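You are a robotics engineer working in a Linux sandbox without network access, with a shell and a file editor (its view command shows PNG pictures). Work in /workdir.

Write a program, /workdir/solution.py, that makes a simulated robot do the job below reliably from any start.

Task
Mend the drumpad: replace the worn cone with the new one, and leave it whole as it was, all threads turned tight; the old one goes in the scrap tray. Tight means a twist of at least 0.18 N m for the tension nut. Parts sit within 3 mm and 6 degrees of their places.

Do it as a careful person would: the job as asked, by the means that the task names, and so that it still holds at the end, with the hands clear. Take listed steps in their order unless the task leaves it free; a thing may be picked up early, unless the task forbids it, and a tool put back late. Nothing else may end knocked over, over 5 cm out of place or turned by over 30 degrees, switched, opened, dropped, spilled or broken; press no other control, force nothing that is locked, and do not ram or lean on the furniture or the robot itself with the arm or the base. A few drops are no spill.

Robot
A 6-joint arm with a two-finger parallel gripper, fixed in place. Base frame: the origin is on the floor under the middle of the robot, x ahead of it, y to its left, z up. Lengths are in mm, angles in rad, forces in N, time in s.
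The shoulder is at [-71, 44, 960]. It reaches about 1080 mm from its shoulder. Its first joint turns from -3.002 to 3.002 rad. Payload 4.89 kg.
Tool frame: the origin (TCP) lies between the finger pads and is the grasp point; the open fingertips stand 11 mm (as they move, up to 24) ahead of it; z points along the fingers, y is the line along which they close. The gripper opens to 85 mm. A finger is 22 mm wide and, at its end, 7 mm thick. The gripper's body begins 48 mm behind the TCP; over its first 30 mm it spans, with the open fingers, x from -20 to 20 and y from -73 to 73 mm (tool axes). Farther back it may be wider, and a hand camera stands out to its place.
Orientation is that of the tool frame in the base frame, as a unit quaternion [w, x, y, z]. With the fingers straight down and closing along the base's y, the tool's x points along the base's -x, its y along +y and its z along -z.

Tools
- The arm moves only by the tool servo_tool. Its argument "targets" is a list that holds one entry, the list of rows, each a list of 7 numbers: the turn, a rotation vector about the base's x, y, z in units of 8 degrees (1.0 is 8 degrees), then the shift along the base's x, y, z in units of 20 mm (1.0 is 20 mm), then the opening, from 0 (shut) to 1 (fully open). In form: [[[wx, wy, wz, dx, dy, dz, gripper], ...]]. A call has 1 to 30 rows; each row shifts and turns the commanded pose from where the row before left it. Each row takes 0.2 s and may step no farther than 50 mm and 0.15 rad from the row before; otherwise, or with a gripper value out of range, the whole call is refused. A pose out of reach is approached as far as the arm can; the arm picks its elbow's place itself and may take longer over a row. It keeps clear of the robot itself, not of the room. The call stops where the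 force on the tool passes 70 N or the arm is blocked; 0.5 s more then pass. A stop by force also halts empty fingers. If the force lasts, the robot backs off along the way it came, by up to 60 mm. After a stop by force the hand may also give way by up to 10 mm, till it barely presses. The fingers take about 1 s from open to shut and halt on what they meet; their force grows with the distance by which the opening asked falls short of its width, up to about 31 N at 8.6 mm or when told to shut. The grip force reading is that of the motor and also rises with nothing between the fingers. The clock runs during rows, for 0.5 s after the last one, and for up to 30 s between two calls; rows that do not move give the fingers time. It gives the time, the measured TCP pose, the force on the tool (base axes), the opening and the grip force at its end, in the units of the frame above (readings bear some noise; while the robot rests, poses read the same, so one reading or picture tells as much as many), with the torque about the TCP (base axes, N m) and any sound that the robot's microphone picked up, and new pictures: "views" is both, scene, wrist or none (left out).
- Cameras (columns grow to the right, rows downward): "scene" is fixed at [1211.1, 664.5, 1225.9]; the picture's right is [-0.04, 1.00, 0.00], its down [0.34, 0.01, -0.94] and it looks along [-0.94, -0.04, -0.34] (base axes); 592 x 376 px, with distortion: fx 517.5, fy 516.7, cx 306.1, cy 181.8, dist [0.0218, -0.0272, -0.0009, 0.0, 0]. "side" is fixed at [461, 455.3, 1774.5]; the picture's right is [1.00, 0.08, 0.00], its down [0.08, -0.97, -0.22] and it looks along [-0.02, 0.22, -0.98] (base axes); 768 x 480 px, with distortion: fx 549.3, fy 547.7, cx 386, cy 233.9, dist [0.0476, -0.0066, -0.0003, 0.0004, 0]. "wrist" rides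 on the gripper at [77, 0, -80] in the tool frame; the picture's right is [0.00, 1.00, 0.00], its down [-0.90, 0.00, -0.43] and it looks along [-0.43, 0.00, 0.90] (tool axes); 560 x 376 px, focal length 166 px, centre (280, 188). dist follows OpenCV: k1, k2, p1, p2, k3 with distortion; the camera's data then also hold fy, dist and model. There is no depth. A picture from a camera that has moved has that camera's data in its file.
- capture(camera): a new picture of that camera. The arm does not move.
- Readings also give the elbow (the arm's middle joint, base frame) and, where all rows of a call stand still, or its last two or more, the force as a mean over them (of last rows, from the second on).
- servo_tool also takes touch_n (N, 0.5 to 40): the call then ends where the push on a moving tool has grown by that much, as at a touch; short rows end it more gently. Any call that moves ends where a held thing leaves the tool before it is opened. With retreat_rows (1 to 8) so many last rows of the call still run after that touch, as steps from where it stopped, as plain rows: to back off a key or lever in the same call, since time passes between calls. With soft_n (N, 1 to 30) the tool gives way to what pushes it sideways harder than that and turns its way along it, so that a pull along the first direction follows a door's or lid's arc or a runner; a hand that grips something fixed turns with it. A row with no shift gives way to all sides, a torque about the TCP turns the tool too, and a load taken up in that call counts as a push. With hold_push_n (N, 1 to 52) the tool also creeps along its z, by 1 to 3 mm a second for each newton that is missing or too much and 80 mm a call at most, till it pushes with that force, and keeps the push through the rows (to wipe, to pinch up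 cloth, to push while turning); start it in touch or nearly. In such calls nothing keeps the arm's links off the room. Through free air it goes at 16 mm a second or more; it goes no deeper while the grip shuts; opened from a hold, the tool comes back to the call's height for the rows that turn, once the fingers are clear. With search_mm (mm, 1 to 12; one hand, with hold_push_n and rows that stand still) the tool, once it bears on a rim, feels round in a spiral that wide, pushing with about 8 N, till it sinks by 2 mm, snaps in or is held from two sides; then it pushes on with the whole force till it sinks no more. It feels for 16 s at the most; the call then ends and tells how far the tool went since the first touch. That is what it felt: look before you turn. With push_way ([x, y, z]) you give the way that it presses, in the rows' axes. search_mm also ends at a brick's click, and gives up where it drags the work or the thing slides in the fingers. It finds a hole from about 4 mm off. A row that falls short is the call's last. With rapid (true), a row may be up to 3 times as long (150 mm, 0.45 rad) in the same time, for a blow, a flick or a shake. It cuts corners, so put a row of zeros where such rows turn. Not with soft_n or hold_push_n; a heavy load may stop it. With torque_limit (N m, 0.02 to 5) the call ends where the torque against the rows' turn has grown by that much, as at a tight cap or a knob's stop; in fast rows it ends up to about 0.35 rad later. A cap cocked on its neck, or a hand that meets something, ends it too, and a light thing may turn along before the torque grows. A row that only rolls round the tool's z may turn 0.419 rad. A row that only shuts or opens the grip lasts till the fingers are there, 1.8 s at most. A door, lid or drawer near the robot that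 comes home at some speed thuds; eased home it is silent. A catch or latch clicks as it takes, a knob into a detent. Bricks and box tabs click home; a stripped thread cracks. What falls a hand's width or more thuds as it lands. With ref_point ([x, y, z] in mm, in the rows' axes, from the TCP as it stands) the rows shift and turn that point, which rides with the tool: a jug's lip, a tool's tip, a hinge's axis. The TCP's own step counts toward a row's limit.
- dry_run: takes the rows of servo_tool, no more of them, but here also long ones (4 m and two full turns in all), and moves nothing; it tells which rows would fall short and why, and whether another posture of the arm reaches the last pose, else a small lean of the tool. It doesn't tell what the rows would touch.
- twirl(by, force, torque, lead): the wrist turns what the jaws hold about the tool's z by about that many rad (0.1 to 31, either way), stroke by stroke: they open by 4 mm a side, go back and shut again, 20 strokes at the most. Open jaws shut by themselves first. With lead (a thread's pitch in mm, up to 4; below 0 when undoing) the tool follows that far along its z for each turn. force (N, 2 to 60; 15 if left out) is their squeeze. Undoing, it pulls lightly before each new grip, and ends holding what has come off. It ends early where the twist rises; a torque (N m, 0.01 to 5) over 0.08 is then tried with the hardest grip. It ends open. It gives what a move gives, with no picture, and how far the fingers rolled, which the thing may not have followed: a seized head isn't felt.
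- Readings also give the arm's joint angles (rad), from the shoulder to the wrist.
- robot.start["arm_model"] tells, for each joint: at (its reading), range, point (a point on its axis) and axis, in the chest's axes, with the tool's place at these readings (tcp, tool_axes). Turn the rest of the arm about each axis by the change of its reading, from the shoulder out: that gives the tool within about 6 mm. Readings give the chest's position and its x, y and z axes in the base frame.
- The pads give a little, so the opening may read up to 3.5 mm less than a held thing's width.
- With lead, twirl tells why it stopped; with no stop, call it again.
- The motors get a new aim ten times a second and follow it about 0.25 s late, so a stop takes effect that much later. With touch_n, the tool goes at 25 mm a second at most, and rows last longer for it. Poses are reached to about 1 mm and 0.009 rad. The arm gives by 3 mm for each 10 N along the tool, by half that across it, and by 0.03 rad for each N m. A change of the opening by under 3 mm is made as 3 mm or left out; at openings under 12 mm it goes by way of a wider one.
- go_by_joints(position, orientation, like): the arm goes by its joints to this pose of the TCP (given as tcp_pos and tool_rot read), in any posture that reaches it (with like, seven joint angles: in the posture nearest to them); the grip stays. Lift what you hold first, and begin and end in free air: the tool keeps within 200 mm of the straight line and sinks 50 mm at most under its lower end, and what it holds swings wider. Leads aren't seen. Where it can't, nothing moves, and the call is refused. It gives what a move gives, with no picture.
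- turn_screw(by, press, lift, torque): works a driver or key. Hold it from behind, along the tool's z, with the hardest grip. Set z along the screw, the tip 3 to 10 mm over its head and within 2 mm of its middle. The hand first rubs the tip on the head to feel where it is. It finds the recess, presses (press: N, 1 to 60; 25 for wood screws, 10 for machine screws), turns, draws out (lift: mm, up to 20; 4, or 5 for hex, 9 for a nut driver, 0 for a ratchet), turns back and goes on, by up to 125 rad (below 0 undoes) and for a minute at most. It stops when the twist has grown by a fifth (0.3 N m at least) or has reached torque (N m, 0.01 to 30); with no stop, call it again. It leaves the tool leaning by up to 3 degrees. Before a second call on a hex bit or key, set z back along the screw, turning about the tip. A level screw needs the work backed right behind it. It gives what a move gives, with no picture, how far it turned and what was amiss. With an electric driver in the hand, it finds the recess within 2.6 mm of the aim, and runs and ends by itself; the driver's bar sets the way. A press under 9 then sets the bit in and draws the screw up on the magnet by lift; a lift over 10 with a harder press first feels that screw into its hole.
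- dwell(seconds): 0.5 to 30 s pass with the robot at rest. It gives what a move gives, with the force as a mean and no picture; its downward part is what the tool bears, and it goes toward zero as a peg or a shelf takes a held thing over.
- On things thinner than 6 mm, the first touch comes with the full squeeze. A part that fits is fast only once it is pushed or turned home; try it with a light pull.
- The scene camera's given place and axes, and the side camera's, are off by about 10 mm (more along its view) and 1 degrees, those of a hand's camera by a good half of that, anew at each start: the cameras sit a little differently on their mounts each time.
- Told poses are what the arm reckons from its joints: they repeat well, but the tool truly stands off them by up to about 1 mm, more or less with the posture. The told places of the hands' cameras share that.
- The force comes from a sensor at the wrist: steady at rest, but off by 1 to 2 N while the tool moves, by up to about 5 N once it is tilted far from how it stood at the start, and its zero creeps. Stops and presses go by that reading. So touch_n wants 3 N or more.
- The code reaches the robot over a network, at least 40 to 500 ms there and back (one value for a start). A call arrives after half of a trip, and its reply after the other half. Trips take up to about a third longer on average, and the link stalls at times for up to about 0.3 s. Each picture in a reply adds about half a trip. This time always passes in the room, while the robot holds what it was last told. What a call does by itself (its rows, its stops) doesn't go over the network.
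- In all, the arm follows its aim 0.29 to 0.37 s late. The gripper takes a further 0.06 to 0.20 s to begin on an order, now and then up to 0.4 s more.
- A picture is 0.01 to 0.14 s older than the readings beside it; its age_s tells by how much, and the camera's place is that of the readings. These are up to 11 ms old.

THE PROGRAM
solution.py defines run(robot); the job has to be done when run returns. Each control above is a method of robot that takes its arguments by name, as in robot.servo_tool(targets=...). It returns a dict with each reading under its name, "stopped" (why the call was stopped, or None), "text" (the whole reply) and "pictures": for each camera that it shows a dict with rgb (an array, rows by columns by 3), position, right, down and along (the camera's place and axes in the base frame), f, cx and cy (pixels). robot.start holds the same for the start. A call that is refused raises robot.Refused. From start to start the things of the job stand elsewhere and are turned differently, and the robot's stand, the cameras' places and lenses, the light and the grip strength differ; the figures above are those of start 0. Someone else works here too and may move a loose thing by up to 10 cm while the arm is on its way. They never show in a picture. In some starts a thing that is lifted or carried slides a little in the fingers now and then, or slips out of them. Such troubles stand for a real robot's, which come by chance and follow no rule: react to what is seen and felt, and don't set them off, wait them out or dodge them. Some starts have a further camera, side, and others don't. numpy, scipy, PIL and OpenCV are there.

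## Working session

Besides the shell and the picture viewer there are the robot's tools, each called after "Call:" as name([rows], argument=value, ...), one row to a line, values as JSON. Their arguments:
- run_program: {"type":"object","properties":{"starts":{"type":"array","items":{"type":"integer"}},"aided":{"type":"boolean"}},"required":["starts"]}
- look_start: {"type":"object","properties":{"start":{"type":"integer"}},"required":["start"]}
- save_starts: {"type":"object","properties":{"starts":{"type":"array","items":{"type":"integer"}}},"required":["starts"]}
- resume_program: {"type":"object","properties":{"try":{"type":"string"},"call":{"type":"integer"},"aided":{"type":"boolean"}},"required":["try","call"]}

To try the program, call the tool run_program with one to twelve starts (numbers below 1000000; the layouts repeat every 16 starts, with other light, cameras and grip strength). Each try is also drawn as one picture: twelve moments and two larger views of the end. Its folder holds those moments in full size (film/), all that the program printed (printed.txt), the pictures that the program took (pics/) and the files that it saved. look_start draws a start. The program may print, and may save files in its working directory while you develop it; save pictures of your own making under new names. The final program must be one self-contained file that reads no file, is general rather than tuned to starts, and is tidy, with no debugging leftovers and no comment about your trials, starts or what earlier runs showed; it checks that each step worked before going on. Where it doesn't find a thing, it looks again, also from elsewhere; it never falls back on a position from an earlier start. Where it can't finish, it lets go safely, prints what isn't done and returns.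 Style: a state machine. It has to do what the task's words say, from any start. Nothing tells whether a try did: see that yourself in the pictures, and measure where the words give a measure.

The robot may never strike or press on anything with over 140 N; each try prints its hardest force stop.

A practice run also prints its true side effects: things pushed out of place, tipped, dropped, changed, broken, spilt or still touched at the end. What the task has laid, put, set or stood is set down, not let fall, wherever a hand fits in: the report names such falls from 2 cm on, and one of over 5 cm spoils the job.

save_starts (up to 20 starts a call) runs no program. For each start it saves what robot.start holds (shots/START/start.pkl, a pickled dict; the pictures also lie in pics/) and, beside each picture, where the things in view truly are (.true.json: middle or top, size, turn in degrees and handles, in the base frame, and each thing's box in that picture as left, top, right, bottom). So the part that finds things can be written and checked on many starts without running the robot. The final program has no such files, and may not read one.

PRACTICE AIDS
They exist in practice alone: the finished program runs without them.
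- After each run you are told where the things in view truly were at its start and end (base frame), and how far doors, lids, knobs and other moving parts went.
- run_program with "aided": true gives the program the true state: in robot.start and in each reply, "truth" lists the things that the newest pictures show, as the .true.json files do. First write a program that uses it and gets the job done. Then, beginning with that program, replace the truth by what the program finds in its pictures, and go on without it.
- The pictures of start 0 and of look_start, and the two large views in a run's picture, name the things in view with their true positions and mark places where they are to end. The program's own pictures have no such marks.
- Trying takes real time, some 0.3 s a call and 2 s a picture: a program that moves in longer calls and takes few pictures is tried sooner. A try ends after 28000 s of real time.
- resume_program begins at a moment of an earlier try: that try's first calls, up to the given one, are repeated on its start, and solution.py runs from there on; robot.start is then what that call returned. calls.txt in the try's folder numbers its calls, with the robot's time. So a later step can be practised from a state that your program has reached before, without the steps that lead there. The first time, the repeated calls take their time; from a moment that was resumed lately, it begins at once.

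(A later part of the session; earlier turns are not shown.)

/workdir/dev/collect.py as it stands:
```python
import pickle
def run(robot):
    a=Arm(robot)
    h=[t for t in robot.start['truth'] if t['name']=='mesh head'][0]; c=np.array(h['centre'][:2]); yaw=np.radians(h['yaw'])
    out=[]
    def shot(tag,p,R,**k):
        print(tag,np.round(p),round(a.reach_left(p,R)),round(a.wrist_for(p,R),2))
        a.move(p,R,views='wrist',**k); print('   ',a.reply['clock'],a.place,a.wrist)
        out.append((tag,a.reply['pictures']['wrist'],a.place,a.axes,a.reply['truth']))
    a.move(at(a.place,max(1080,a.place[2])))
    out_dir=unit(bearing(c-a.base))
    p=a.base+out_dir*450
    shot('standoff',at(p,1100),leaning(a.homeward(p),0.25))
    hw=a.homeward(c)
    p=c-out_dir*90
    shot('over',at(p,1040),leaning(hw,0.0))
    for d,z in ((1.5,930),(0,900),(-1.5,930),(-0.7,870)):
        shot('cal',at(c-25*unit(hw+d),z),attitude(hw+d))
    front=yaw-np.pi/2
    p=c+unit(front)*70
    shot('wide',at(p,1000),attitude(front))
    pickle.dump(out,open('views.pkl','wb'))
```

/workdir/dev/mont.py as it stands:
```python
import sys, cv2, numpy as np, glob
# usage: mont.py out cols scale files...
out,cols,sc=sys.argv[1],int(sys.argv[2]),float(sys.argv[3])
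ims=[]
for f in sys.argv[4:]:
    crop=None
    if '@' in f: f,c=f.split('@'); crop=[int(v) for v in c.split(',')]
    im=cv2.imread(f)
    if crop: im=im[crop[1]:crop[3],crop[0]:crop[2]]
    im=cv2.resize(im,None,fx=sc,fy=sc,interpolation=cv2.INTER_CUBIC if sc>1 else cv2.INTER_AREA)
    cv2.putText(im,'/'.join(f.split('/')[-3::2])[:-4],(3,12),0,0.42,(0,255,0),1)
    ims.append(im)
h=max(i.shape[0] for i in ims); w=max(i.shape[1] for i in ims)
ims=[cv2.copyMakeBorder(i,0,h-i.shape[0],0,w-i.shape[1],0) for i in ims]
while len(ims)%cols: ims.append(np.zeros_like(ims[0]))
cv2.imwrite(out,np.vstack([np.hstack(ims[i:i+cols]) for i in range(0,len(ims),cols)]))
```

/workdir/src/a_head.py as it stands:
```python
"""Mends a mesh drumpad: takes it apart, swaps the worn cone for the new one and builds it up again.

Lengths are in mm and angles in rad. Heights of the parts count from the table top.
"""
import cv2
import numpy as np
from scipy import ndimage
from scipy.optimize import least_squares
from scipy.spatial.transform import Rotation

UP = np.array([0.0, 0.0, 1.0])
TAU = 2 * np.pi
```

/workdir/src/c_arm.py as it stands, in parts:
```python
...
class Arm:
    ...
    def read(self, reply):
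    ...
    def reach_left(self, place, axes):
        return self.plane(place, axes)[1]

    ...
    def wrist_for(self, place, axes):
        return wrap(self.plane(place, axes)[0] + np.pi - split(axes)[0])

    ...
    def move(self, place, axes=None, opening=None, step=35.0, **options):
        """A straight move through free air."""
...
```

View /workdir/v/a.png

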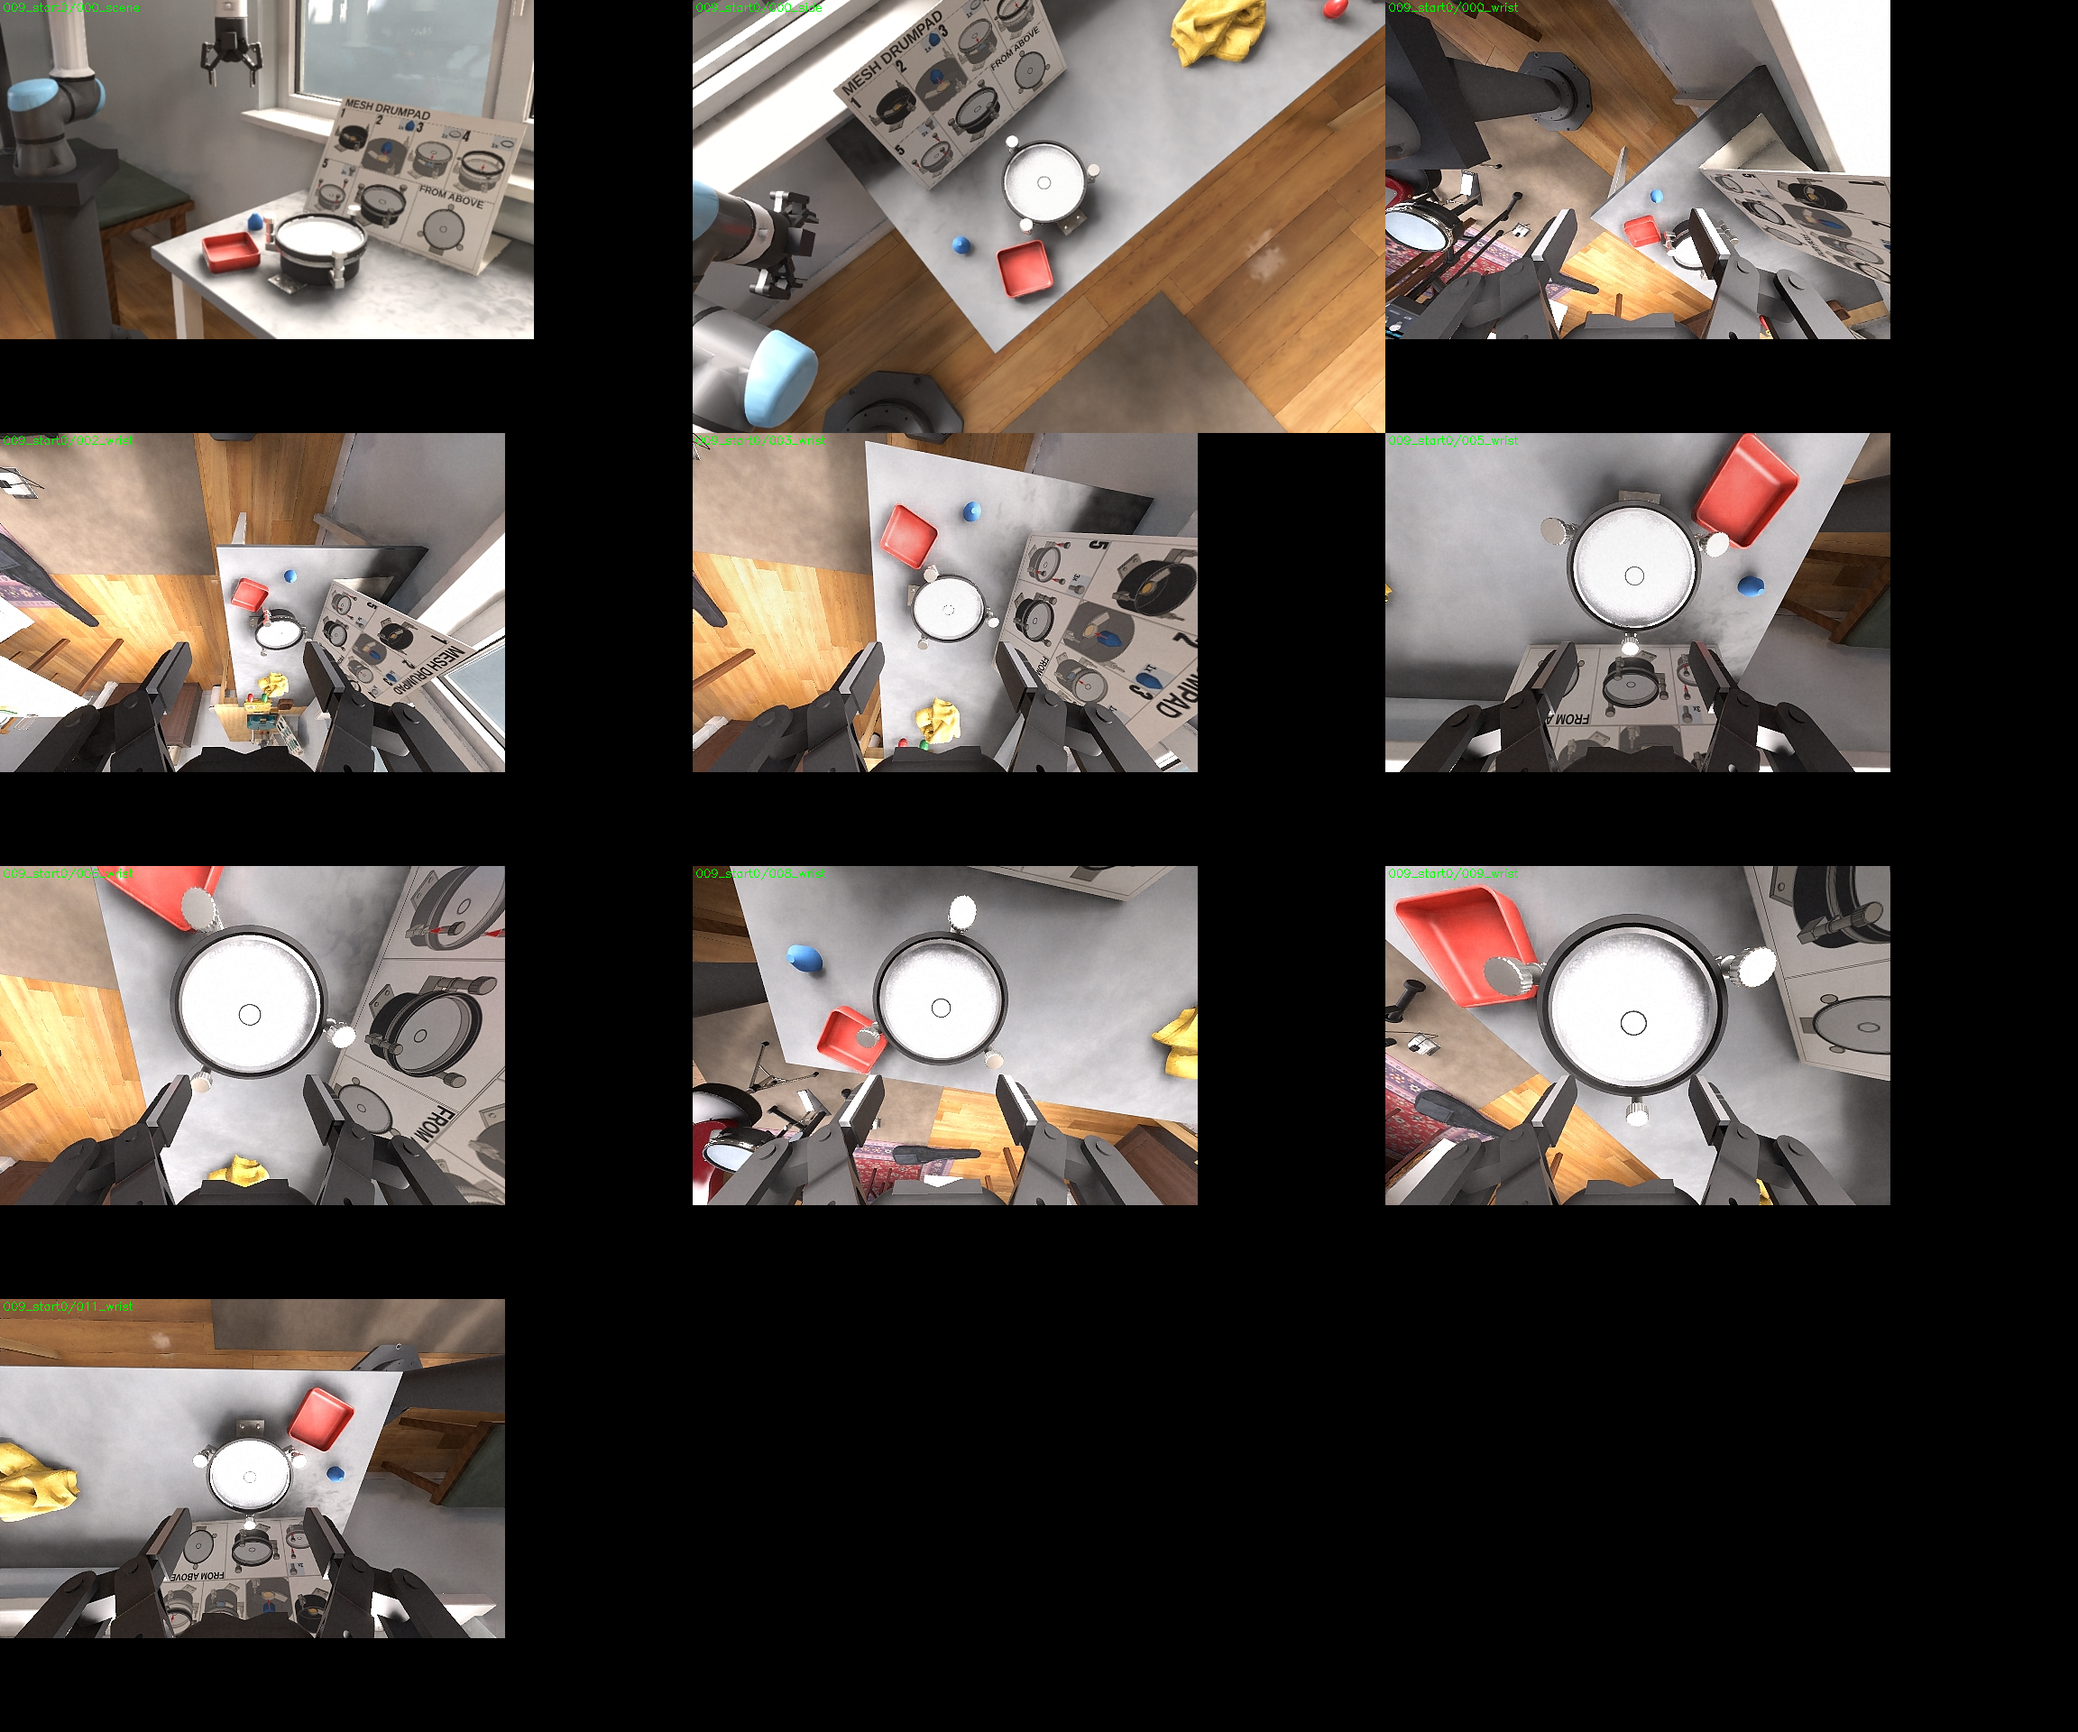

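```bash
cd /workdir; python - <<'E'
import re
s=open('dev/collect.py').read()
s=s.replace("        a.move(p,R,views='wrist',**k); print('   ',a.reply['clock'],a.place,a.wrist)\n","""        try: a.move(p,R,views='wrist',**k)
        except Trouble as e:
            print('SHORT',a.reply['text']); a.move(p,R,views='wrist',**k)
""").replace("        print(tag,np.round(p),round(a.reach_left(p,R)),round(a.wrist_for(p,R),2))\n","")
open('dev/collect.py','w').write(s)
E
cat src/a_head.py src/b_geom.py src/c_arm.py dev/collect.py > solution.py; python - <<'E'
import pickle,numpy as np
for i in range(16):
    s=pickle.load(open(f'/workdir/shots/{i}/start.pkl','rb'))
    print(i,s['tcp_pos'],s['joint angles'],s['chest position'],list(s['pictures']))
print(s.keys()); print({k:v for k,v in s['pictures']['scene'].items() if k!='rgb'}); print({k:v for k,v in s['pictures']['wrist'].items() if k!='rgb'})
E
```

```text
0 [93.3, 515.8, 1039.9] [1.244, 0.049, 0.0, 1.785, 1.836, 1.571, 1.244] [0.0, -0.1, 960.0] ['scene', 'wrist', 'side']
1 [494.2, -163.0, 1103.5] [-0.653, -0.11, 0.0, 1.775, 1.667, 1.571, -0.651] [0.1, -0.0, 960.1] ['scene', 'wrist', 'side']
2 [-27.3, 461.2, 1027.2] [1.468, -0.059, 0.0, 1.929, 1.869, 1.571, 1.468] [0.0, -0.0, 960.1] ['scene', 'wrist', 'side']
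3 [-105.7, 457.7, 1118.4] [1.639, -0.054, 0.0, 1.686, 1.63, 1.571, 1.639] [0.1, 0.1, 960.2] ['scene', 'wrist', 'side']
4 [571.0, 259.4, 1074.6] [0.234, 0.168, 0.0, 1.562, 1.728, 1.571, 0.232] [-0.1, -0.1, 959.9] ['scene', 'wrist', 'side']
5 [113.9, 515.7, 1074.3] [1.204, 0.035, 0.0, 1.71, 1.745, 1.571, 1.204] [0.0, -0.1, 960.1] ['scene', 'wrist', 'side']
6 [417.2, 384.4, 1026.1] [0.564, 0.077, 0.0, 1.794, 1.871, 1.571, 0.562] [-0.0, -0.0, 960.0] ['scene', 'wrist', 'side']
7 [-69.9, 539.3, 1080.0] [1.564, 0.12, 0.0, 1.602, 1.723, 1.571, 1.564] [0.0, 0.1, 960.0] ['scene', 'wrist', 'side']
8 [125.3, 442.0, 1045.2] [1.119, -0.127, 0.0, 1.941, 1.813, 1.571, 1.119] [-0.1, -0.0, 959.9] ['scene', 'wrist', 'side']
9 [508.3, 389.5, 1086.3] [0.489, 0.211, 0.0, 1.482, 1.693, 1.573, 0.487] [0.0, 0.1, 960.0] ['scene', 'wrist', 'side']
10 [419.3, 258.0, 1071.8] [0.316, -0.152, 0.0, 1.892, 1.738, 1.571, 0.314] [0.0, 0.0, 960.1] ['scene', 'wrist', 'side']
11 [48.0, 447.7, 1024.5] [1.293, -0.113, 0.0, 1.986, 1.876, 1.567, 1.293] [-0.1, 0.2, 960.0] ['scene', 'wrist', 'side']
12 [-172.0, 453.8, 1115.1] [1.777, 0.002, 0.0, 1.641, 1.642, 1.571, 1.777] [0.0, 0.0, 960.1] ['scene', 'wrist', 'side']
13 [104.7, 470.1, 1020.1] [1.189, -0.045, 0.0, 1.934, 1.887, 1.571, 1.187] [0.1, -0.0, 960.1] ['scene', 'wrist', 'side']
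14 [-209.7, -747.2, 1119.5] [-2.087, 0.803, 0.0, 0.492, 1.295, 1.571, -2.087] [0.0, -0.1, 960.2] ['scene', 'wrist', 'side']
15 [518.1, 334.4, 1093.5] [0.393, 0.145, 0.0, 1.543, 1.689, 1.571, 0.393] [-0.1, 0.1, 960.0] ['scene', 'wrist', 'side']
dict_keys(['stopped', 'text', 'clock', 'tcp_pos', 'tool_rot', 'wrist_force', 'wrist_torque', 'width', 'finger_force', 'joint angles', 'elbow', 'chest position', 'chest axes', 'pictures', 'arm_model'])
{'position': array([  -5.9,  -11.3, 1132.1]), 'right': array([ 0.3791, -0.9254,  0.    ]), 'down': array([-0.2613, -0.107 , -0.9593]), 'along': array([ 0.8877,  0.3637, -0.2823]), 'f': 517.5, 'cx': 306.1, 'cy': 181.8, 'fy': 516.7, 'dist': array([ 0.0218, -0.0272, -0.0009,  0.    ,  0.    ]), 'model': 'radial', 'age_s': 0.094}
{'position': array([ 441.9,  334.6, 1172.6]), 'right': array([0.001 , 1.    , 0.0022]), 'down': array([ 0.9021, -0.0018,  0.4316]), 'along': array([ 0.4316,  0.0015, -0.9021]), 'f': 165.8, 'cx': 280.0, 'cy': 188.0, 'age_s': 0.04}
```

Call:
run_program(starts=[3,5,12,14,15], aided=true)

```text
start 3: the program ran to its end; ended at 28 s after 9 calls; force stops 0; side effects: none; picture: runs/010_start3/film.png
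truly, at the start (base frame, mm): new cone middle [182.0, 789.0, 758.0], turned 122.0 degrees; mesh head middle [365.0, 788.0, 800.0], turned 45.0 degrees; drum hoop middle [357.0, 796.0, 806.0], turned 45.0 degrees; tension nut middle [294.0, 858.0, 817.0], turned 45.0 degrees; tension nut middle [339.0, 691.0, 817.0], turned 45.0 degrees; tension nut middle [461.0, 814.0, 817.0], turned 45.0 degrees; scrap tray top [276.0, 625.0, 744.0], turned 171.0 degrees
truly, at the end (base frame, mm): new cone middle [182.0, 789.0, 758.0], turned 122.0 degrees; mesh head middle [365.0, 788.0, 800.0], turned 45.0 degrees; drum hoop middle [357.0, 796.0, 806.0], turned 45.0 degrees; tension nut middle [294.0, 858.0, 817.0], turned 45.0 degrees; tension nut middle [339.0, 691.0, 817.0], turned 45.0 degrees; tension nut middle [461.0, 814.0, 817.0], turned 45.0 degrees; scrap tray top [276.0, 625.0, 744.0], turned 171.0 degrees; scrap tray middle [276.0, 625.0, 755.0], turned 171.0 degrees; leaflet middle [138.0, 952.0, 873.0], turned 48.0 degrees
SHORT clock: 4.0
tcp_pos: [176.1, 425.0, 1103.2]
tool_rot: [0.094, -0.375, 0.921, 0.051]
wrist_force: [-0.1, 0.4, -0.6]
wrist_torque: [-0.07, -0.02, 0.03]
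width: 85.3
finger_force: 0.1
joint angles: [1.011, -0.276, 0.0, 1.976, 1.911, 1.597, 0.234]
elbow: [-7.2, -94.2, 1369.1]
out of reach, approached as far as the arm can: row 9 (row 9: the arm would meet the robot's body; short by 14.0 mm and 0.035 rad)
joints allow a turn about the tool's z of: [0.0, -3.142]
chest position: [0.1, 0.1, 960.2]
chest axes: [[1.0, -0.0001, 0.0], [0.0001, 1.0, 0.0], [0.0, 0.0, 1.0]]

start 5: the program ran to its end; ended at 22 s after 8 calls; force stops 0; side effects: none; picture: runs/010_start5/film.png
truly, at the start (base frame, mm): new cone middle [105.0, 609.0, 758.0], turned 37.0 degrees; mesh head middle [294.0, 717.0, 800.0], turned 45.0 degrees; drum hoop middle [286.0, 725.0, 806.0], turned 45.0 degrees; tension nut middle [223.0, 788.0, 817.0], turned 45.0 degrees; tension nut middle [268.0, 620.0, 817.0], turned 45.0 degrees; tension nut middle [391.0, 743.0, 817.0], turned 45.0 degrees; scrap tray top [224.0, 548.0, 744.0], turned 139.0 degrees; scrap tray middle [224.0, 548.0, 755.0], turned 139.0 degrees; leaflet middle [96.0, 892.0, 873.0], turned 49.0 degrees
truly, at the end (base frame, mm): new cone middle [105.0, 609.0, 758.0], turned 37.0 degrees; mesh head middle [294.0, 717.0, 800.0], turned 45.0 degrees; drum hoop middle [286.0, 725.0, 806.0], turned 45.0 degrees; tension nut middle [223.0, 788.0, 817.0], turned 45.0 degrees; tension nut middle [268.0, 620.0, 817.0], turned 45.0 degrees; tension nut middle [391.0, 743.0, 817.0], turned 45.0 degrees; scrap tray top [224.0, 548.0, 744.0], turned 139.0 degrees; scrap tray middle [224.0, 548.0, 755.0], turned 139.0 degrees; leaflet middle [96.0, 892.0, 873.0], turned 49.0 degrees

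start 12: the program crashed; ended at 5 s after 3 calls; force stops 0; side effects: none; picture: runs/010_start12/film.png
truly, at the start (base frame, mm): new cone middle [175.0, 701.0, 758.0], turned 121.0 degrees; mesh head middle [365.0, 788.0, 800.0], turned 45.0 degrees; drum hoop middle [357.0, 796.0, 806.0], turned 45.0 degrees; tension nut middle [294.0, 858.0, 817.0], turned 45.0 degrees; tension nut middle [339.0, 691.0, 817.0], turned 45.0 degrees; tension nut middle [461.0, 814.0, 817.0], turned 45.0 degrees; scrap tray top [296.0, 611.0, 744.0], turned -36.0 degrees
truly, at the end (base frame, mm): new cone middle [175.0, 701.0, 758.0], turned 121.0 degrees; mesh head middle [365.0, 788.0, 800.0], turned 45.0 degrees; drum hoop middle [357.0, 796.0, 806.0], turned 45.0 degrees; tension nut middle [294.0, 858.0, 817.0], turned 45.0 degrees; tension nut middle [339.0, 691.0, 817.0], turned 45.0 degrees; tension nut middle [461.0, 814.0, 817.0], turned 45.0 degrees; scrap tray top [296.0, 611.0, 744.0], turned -36.0 degrees; scrap tray middle [296.0, 611.0, 755.0], turned -36.0 degrees
SHORT clock: 4.3
tcp_pos: [128.0, 427.6, 1102.9]
tool_rot: [0.08, -0.334, 0.938, 0.051]
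wrist_force: [0.2, -0.9, -0.2]
wrist_torque: [0.13, 0.02, 0.04]
width: 85.2
finger_force: 0.0
joint angles: [1.122, -0.281, 0.0, 1.969, 1.874, 1.611, 0.435]
elbow: [3.0, -103.0, 1367.8]
out of reach, approached as far as the arm can: row 10 (row 10: the arm would meet the robot's body; short by 29.0 mm and 0.07 rad)
joints allow a turn about the tool's z of: [2.618, -3.491]
chest position: [0.0, 0.0, 960.1]
chest axes: [[1.0, -0.0001, 0.0], [0.0001, 1.0, 0.0], [0.0, 0.0, 1.0]]
Traceback (most recent call last):
  File "solution.py", line 199, in shot
    try: a.move(p,R,views='wrist',**k)
         ~~~~~~^^^^^^^^^^^^^^^^^^^^^^^
  File "solution.py", line 171, in move
    raise Trouble("a move ended early: %s" % (self.stopped or "out of reach"))
<run_path>.Trouble: a move ended early: out of reach

During handling of the above exception, another exception occurred:

Traceback (most recent call last):
  File "solution.py", line 206, in run
    shot('standoff',at(p,1100),leaning(a.homeward(p),0.25))
    ~~~~^^^^^^^^^^^^^^^^^^^^^^^^^^^^^^^^^^^^^^^^^^^^^^^^^^^
  File "solution.py", line 201, in shot
    print('SHORT',a.reply['text']); a.move(p,R,views='wrist',**k)
                                    ~~~~~~^^^^^^^^^^^^^^^^^^^^^^^
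  File "solution.py", line 171, in move
    raise Trouble("a move ended early: %s" % (self.stopped or "out of reach"))
<run_path>.Trouble: a move ended early: out of reach

start 14: the program crashed; ended at 3 s after 3 calls; force stops 0; side effects: none; picture: runs/010_start14/film.png
truly, at the start (base frame, mm): new cone middle [320.0, -908.0, 758.0], turned 7.0 degrees; mesh head middle [349.0, -765.0, 800.0], turned -90.0 degrees; drum hoop middle [361.0, -765.0, 806.0], turned -90.0 degrees; tension nut middle [449.0, -765.0, 817.0], turned -90.0 degrees; tension nut middle [299.0, -678.0, 817.0], turned -90.0 degrees; tension nut middle [299.0, -851.0, 817.0], turned -90.0 degrees; scrap tray top [323.0, -595.0, 744.0], turned -104.0 degrees
truly, at the end (base frame, mm): new cone middle [320.0, -908.0, 758.0], turned 7.0 degrees; mesh head middle [349.0, -765.0, 800.0], turned -90.0 degrees; drum hoop middle [361.0, -765.0, 806.0], turned -90.0 degrees; tension nut middle [449.0, -765.0, 817.0], turned -90.0 degrees; tension nut middle [299.0, -678.0, 817.0], turned -90.0 degrees; tension nut middle [299.0, -851.0, 817.0], turned -90.0 degrees; scrap tray top [323.0, -595.0, 744.0], turned -104.0 degrees
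SHORT clock: 1.8
tcp_pos: [-205.6, -743.2, 1119.4]
tool_rot: [0.0, 0.009, 1.0, 0.0]
wrist_force: [-0.3, -0.4, 0.0]
wrist_torque: [0.06, -0.06, 0.02]
width: 85.3
finger_force: 0.1
joint angles: [-2.086, 0.778, 0.0, 0.538, 1.316, 1.571, -2.066]
elbow: [-80.9, -263.1, 1262.9]
out of reach, approached as far as the arm can: row 1 (row 1: the arm would meet the robot's body; short by 28.0 mm and 0.087 rad)
joints allow a turn about the tool's z of: [5.061, -0.873]
chest position: [0.0, -0.1, 960.2]
chest axes: [[1.0, 0.0, 0.0], [0.0, 1.0, 0.0], [0.0, 0.0, 1.0]]
Traceback (most recent call last):
  File "solution.py", line 199, in shot
    try: a.move(p,R,views='wrist',**k)
         ~~~~~~^^^^^^^^^^^^^^^^^^^^^^^
  File "solution.py", line 171, in move
    raise Trouble("a move ended early: %s" % (self.stopped or "out of reach"))
<run_path>.Trouble: a move ended early: out of reach

During handling of the above exception, another exception occurred:

Traceback (most recent call last):
  File "solution.py", line 206, in run
    shot('standoff',at(p,1100),leaning(a.homeward(p),0.25))
    ~~~~^^^^^^^^^^^^^^^^^^^^^^^^^^^^^^^^^^^^^^^^^^^^^^^^^^^
  File "solution.py", line 201, in shot
    print('SHORT',a.reply['text']); a.move(p,R,views='wrist',**k)
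                                    ~~~~~~^^^^^^^^^^^^^^^^^^^^^^^
  File "solution.py", line 171, in move
    raise Trouble("a move ended early: %s" % (self.stopped or "out of reach"))
<run_path>.Trouble: a move ended early: out of reach

start 15: the program ran to its end; ended at 22 s after 8 calls; force stops 0; side effects: none; picture: runs/010_start15/film.png
truly, at the start (base frame, mm): new cone middle [700.0, 441.0, 758.0], turned -36.0 degrees; mesh head middle [765.0, 349.0, 800.0], turned 0.0 degrees; drum hoop middle [765.0, 360.0, 806.0], turned 0.0 degrees; tension nut middle [765.0, 449.0, 817.0], turned 0.0 degrees; tension nut middle [679.0, 299.0, 817.0], turned 0.0 degrees; tension nut middle [852.0, 299.0, 817.0], turned 0.0 degrees; scrap tray top [630.0, 249.0, 744.0], turned -66.0 degrees; scrap tray middle [630.0, 249.0, 755.0], turned -66.0 degrees; leaflet middle [687.0, 619.0, 873.0], turned 2.0 degrees
truly, at the end (base frame, mm): new cone middle [700.0, 441.0, 758.0], turned -36.0 degrees; mesh head middle [765.0, 349.0, 800.0], turned 0.0 degrees; drum hoop middle [765.0, 360.0, 806.0], turned 0.0 degrees; tension nut middle [765.0, 449.0, 817.0], turned 0.0 degrees; tension nut middle [679.0, 299.0, 817.0], turned 0.0 degrees; tension nut middle [852.0, 299.0, 817.0], turned 0.0 degrees; scrap tray top [630.0, 249.0, 744.0], turned -66.0 degrees; scrap tray middle [630.0, 249.0, 755.0], turned -66.0 degrees; leaflet middle [687.0, 619.0, 873.0], turned 2.0 degrees
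```

```bash
cd /workdir; python - <<'E'
import pickle,numpy as np
for i in range(16):
    s=pickle.load(open(f'/workdir/shots/{i}/start.pkl','rb'))
    print(i,s['tcp_pos'],s['joint angles'][0],s['pictures']['scene']['position'],s['pictures']['side']['position'])
print(s['arm_model'])
E
ls runs/010_start14/film; python dev/mont.py v/a.png 3 0.8 runs/010_start14/pics/000_s*.png runs/010_start14/pics/000_wrist.png runs/010_start12/pics/000_s*.png runs/010_start12/pics/000_wrist.png $(ls runs/010_start14/film/* | tail -2) $(ls runs/010_start12/film/* | tail -1)
```

```text
0 [93.3, 515.8, 1039.9] 1.244 [1211.1  664.5 1225.9] [ 461.   455.3 1774.5]
1 [494.2, -163.0, 1103.5] -0.653 [-203.5 -439.6 1412.4] [ 953.6  -27.2 1788. ]
2 [-27.3, 461.2, 1027.2] 1.468 [ 311.6 -362.5 1152.5] [ 473.5  175.1 1739. ]
3 [-105.7, 457.7, 1118.4] 1.639 [ 956.3  973.3 1274.3] [ 592.6  559.8 1743.5]
4 [571.0, 259.4, 1074.6] 0.234 [ 263.1 -190.9 1235.6] [ 523.   586.9 1779.5]
5 [113.9, 515.7, 1074.3] 1.204 [ 215.5 -468.3 1275.1] [ 526.8  407.1 1664.5]
6 [417.2, 384.4, 1026.1] 0.564 [1082.6  647.5 1106.4] [ 569.   614.6 1680.7]
7 [-69.9, 539.3, 1080.0] 1.564 [ 333.5 -218.9 1243.3] [ 750.5  572.4 2062.4]
8 [125.3, 442.0, 1045.2] 1.119 [ 356.9 -313.4 1055.8] [ 605.8  478.2 1722. ]
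9 [508.3, 389.5, 1086.3] 0.489 [ 351.5 -125.  1235.1] [ 641.4  542.3 1693.2]
10 [419.3, 258.0, 1071.8] 0.316 [1210.4  773.4 1152.6] [ 422.5  502.4 1781. ]
11 [48.0, 447.7, 1024.5] 1.293 [1325.9  751.5 1218.9] [ 473.7  593.3 1678.9]
12 [-172.0, 453.8, 1115.1] 1.777 [1428.5  557.7 1402.4] [ 417.7  415.4 1822.3]
13 [104.7, 470.1, 1020.1] 1.189 [ 312.5 -215.  1251.3] [ 390.6  597.2 1719.4]
14 [-209.7, -747.2, 1119.5] -2.087 [-334.7  -61.1 1116.3] [-5.0000e-01 -7.3900e+02  1.7691e+03]
15 [518.1, 334.4, 1093.5] 0.393 [  -5.9  -11.3 1132.1] [ 644.8   58.8 1682.1]
{'at': [0.39235, 0.14469, 0.0, 1.54217, 1.68913, 1.57062, 0.39305], 'range': [[-2.96706, 2.96706], [-1.65806, 1.95477], [0.0, 0.0], [0.03491, 2.86234], [-1.15192, 4.76475], [-2.96706, 2.96706], [-3.05433, 3.05433]], 'point': [[60.0, 0.0, 0.0], [7.2, 127.5, 0.0], [7.2, 127.5, 0.0], [113.9, 29.9, 420.6], [473.7, 178.8, 375.2], [425.1, 296.1, 375.2], [517.7, 334.5, 275.4]], 'axis': [[0.0, 0.0, 1.0], [-0.3824, 0.924, 0.0], [0.0, 0.0, 0.0], [-0.3824, 0.924, 0.0], [0.3824, -0.924, 0.0], [-0.924, -0.3824, -0.0024], [0.0021, 0.0011, -1.0]], 'slides': [False, False, False, False, False, False, False], 'tcp': [518.0, 334.6, 133.4], 'tool_axes': [[-1.0, 0.0007, -0.0021], [0.0007, 1.0, 0.0011], [0.0021, 0.0011, -1.0]]}
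00_0s.png
01_0s.png
02_0s.png
03_0s.png
04_0s.png
05_0s.png
06_3s.png
07_3s.png
08_3s.png
09_3s.png
10_3s.png
11_3s.png
```

View /workdir/v/a.png

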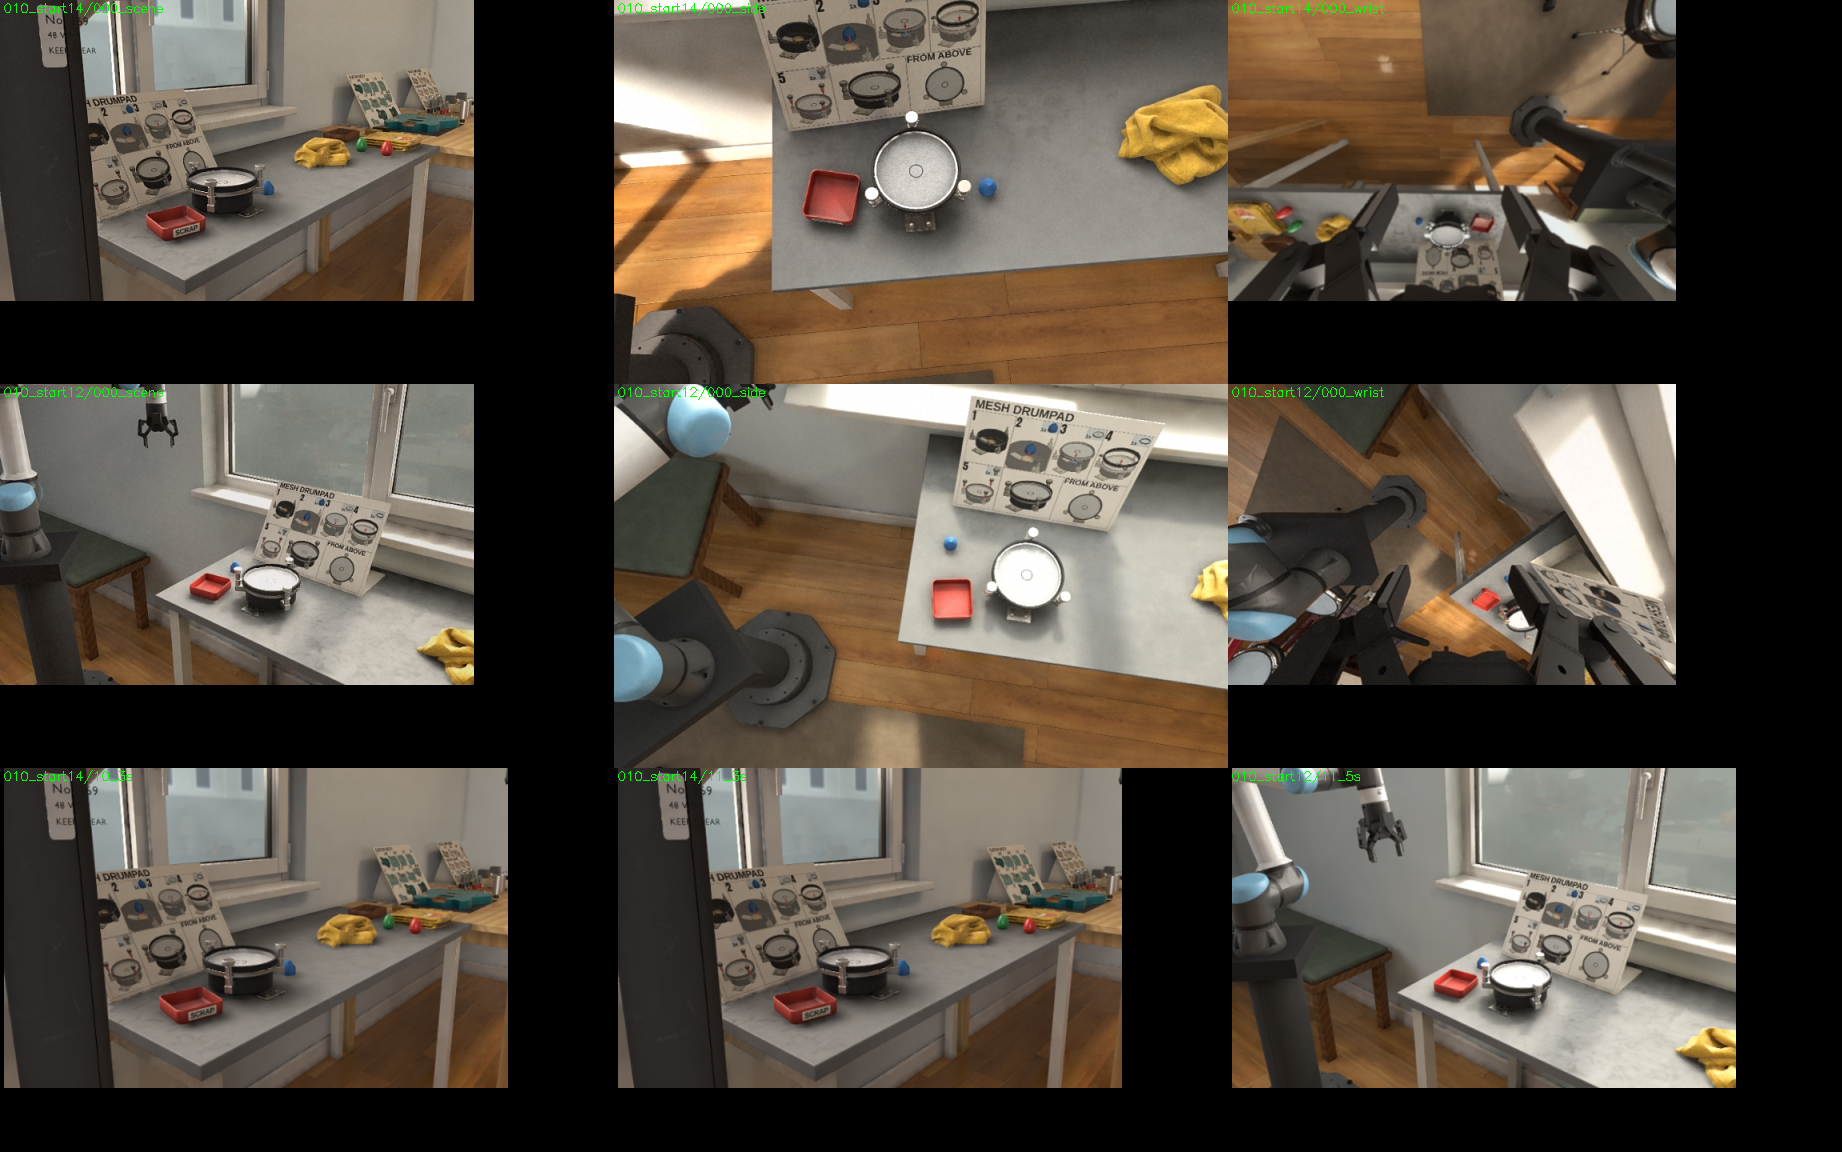

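```bash
cd /workdir; cat > dev/load.py <<'E'
import glob,pickle,json,numpy as np,cv2,time
np.set_printoptions(suppress=True,precision=2,linewidth=200)
for f in sorted(glob.glob('/workdir/src/*.py')): exec(compile(open(f).read(),f,'exec'))
def true_drum(truth):
    h=[t for t in truth if t['name']=='mesh head']
    if not h: return None
    c=np.array(h[0]['centre'][:2]); y=np.radians(h[0]['yaw'])
    return c,y
def start_truth(i):
    out=[]
    for f in glob.glob(f'/workdir/shots/{i}/pics/*.true.json'): out+=json.load(open(f))['things']
    return out
def pic_of(path):
    j=json.load(open(path.replace('.png','.json'))); 
    d={k:(np.array(v) if isinstance(v,list) else v) for k,v in j.items()}
    d['rgb']=cv2.imread(path)[...,::-1].copy(); return d
def sheet(ims,cols,out='/workdir/v/a.png'):
    ims=[np.ascontiguousarray(i if i.ndim==3 else np.dstack([i]*3)).clip(0,255).astype(np.uint8) for i in ims]
    h=max(i.shape[0] for i in ims); w=max(i.shape[1] for i in ims)
    ims=[cv2.copyMakeBorder(i,0,h-i.shape[0]+2,0,w-i.shape[1]+2,0) for i in ims]
    while len(ims)%cols: ims.append(np.zeros_like(ims[0]))
    cv2.imwrite(out,np.vstack([np.hstack(ims[i:i+cols]) for i in range(0,len(ims),cols)])[...,::-1])
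def label(im,t):
    im=np.ascontiguousarray(im if im.ndim==3 else np.dstack([im]*3)).clip(0,255).astype(np.uint8); cv2.putText(im,str(t),(3,12),0,0.45,(0,255,0),1); return im
E
cat runs/009_start0/pics/005_wrist.json; echo; cat runs/009_start0/pics/000_side.json; python - <<'E'
exec(open('/workdir/dev/load.py').read())
ims=[]
for i in (1,2,4,6,7,8,9,10,11,13):
    v=pickle.load(open(f'/workdir/runs/009_start{i}/views.pkl','rb'))
    ims.append(label(v[3][1]['rgb'][:300,90:470],i))
for i in (3,5,15):
    v=pickle.load(open(f'/workdir/runs/010_start{i}/views.pkl','rb'))
    ims.append(label(v[3][1]['rgb'][:300,90:470],i))
sheet(ims,5)
E
```

```text
{"position": [475.0, 683.1, 1009.1], "right": [-0.6611, -0.7502, -0.0014], "down": [-0.6796, 0.598, 0.4248], "along": [-0.3178, 0.2818, -0.9053], "f": 165.8, "cx": 280.0, "cy": 188.0, "age_s": 0.019}
{"position": [461.0, 455.3, 1774.5], "right": [0.9966, 0.082, 0.0], "down": [0.08, -0.9726, -0.2182], "along": [-0.0179, 0.2174, -0.9759], "f": 549.3, "cx": 386.0, "cy": 233.9, "fy": 547.7, "dist": [0.0476, -0.0066, -0.0003, 0.0004, 0], "model": "radial", "age_s": 0.094}
```

View /workdir/v/a.png

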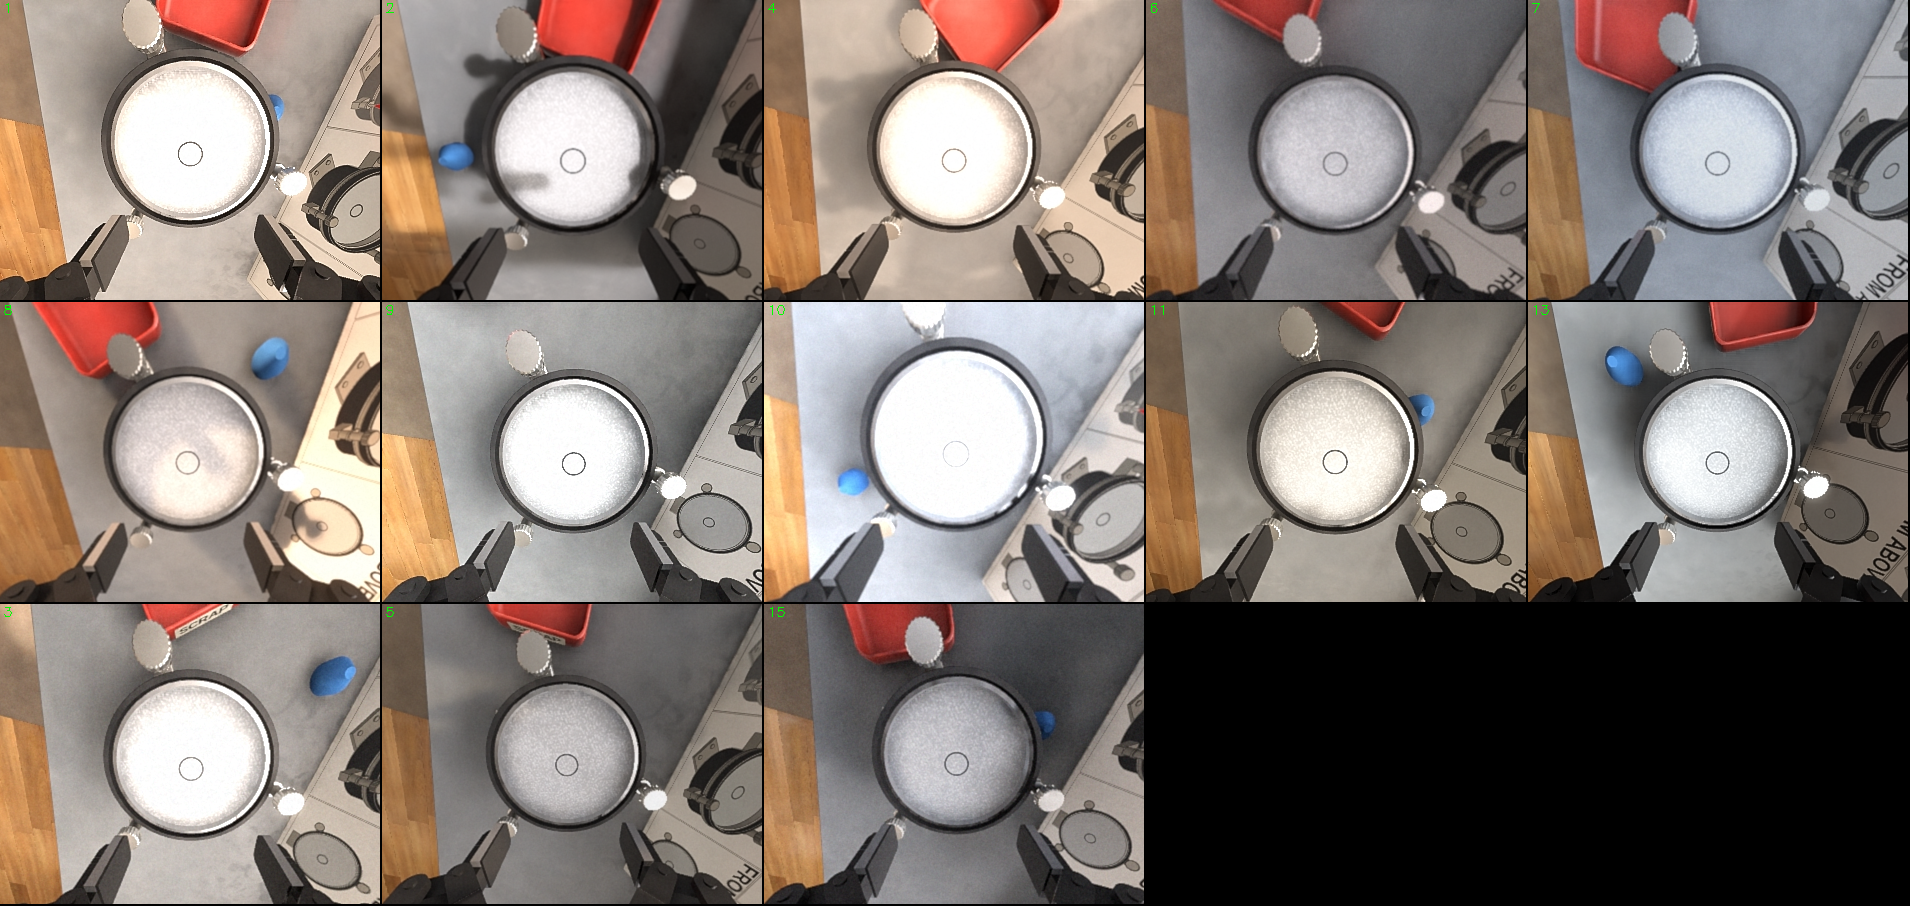

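Call:
save_starts(starts=[16,17,18,19,20,21,22,23,24,25,26,27,28,29,30,31])

```text
shots/16: start.pkl, pics/000_scene.true.json, pics/000_wrist.true.json, pics/000_side.true.json
shots/17: start.pkl, pics/000_scene.true.json, pics/000_wrist.true.json, pics/000_side.true.json
shots/18: start.pkl, pics/000_scene.true.json, pics/000_wrist.true.json, pics/000_side.true.json
shots/19: start.pkl, pics/000_scene.true.json, pics/000_wrist.true.json, pics/000_side.true.json
shots/20: start.pkl, pics/000_scene.true.json, pics/000_wrist.true.json, pics/000_side.true.json
shots/21: start.pkl, pics/000_scene.true.json, pics/000_wrist.true.json, pics/000_side.true.json
shots/22: start.pkl, pics/000_scene.true.json, pics/000_wrist.true.json, pics/000_side.true.json
shots/23: start.pkl, pics/000_scene.true.json, pics/000_wrist.true.json, pics/000_side.true.json
shots/24: start.pkl, pics/000_scene.true.json, pics/000_wrist.true.json, pics/000_side.true.json
shots/25: start.pkl, pics/000_scene.true.json, pics/000_wrist.true.json, pics/000_side.true.json
shots/26: start.pkl, pics/000_scene.true.json, pics/000_wrist.true.json, pics/000_side.true.json
shots/27: start.pkl, pics/000_scene.true.json, pics/000_wrist.true.json, pics/000_side.true.json
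shots/28: start.pkl, pics/000_scene.true.json, pics/000_wrist.true.json, pics/000_side.true.json
shots/29: start.pkl, pics/000_scene.true.json, pics/000_wrist.true.json, pics/000_side.true.json
shots/30: start.pkl, pics/000_scene.true.json, pics/000_wrist.true.json, pics/000_side.true.json
shots/31: start.pkl, pics/000_scene.true.json, pics/000_wrist.true.json, pics/000_side.true.json
```

Call:
save_starts(starts=[32,33,34,35,36,37,38,39,40,41,42,43,44,45,46,47])

```text
shots/32: start.pkl, pics/000_scene.true.json, pics/000_wrist.true.json, pics/000_side.true.json
shots/33: start.pkl, pics/000_scene.true.json, pics/000_wrist.true.json, pics/000_side.true.json
shots/34: start.pkl, pics/000_scene.true.json, pics/000_wrist.true.json, pics/000_side.true.json
shots/35: start.pkl, pics/000_scene.true.json, pics/000_wrist.true.json, pics/000_side.true.json
shots/36: start.pkl, pics/000_scene.true.json, pics/000_wrist.true.json, pics/000_side.true.json
shots/37: start.pkl, pics/000_scene.true.json, pics/000_wrist.true.json, pics/000_side.true.json
shots/38: start.pkl, pics/000_scene.true.json, pics/000_wrist.true.json, pics/000_side.true.json
shots/39: start.pkl, pics/000_scene.true.json, pics/000_wrist.true.json, pics/000_side.true.json
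shots/40: start.pkl, pics/000_scene.true.json, pics/000_wrist.true.json, pics/000_side.true.json
shots/41: start.pkl, pics/000_scene.true.json, pics/000_wrist.true.json, pics/000_side.true.json
shots/42: start.pkl, pics/000_scene.true.json, pics/000_wrist.true.json, pics/000_side.true.json
shots/43: start.pkl, pics/000_scene.true.json, pics/000_wrist.true.json, pics/000_side.true.json
shots/44: start.pkl, pics/000_scene.true.json, pics/000_wrist.true.json, pics/000_side.true.json
shots/45: start.pkl, pics/000_scene.true.json, pics/000_wrist.true.json, pics/000_side.true.json
shots/46: start.pkl, pics/000_scene.true.json, pics/000_wrist.true.json, pics/000_side.true.json
shots/47: start.pkl, pics/000_scene.true.json, pics/000_wrist.true.json, pics/000_side.true.json
```

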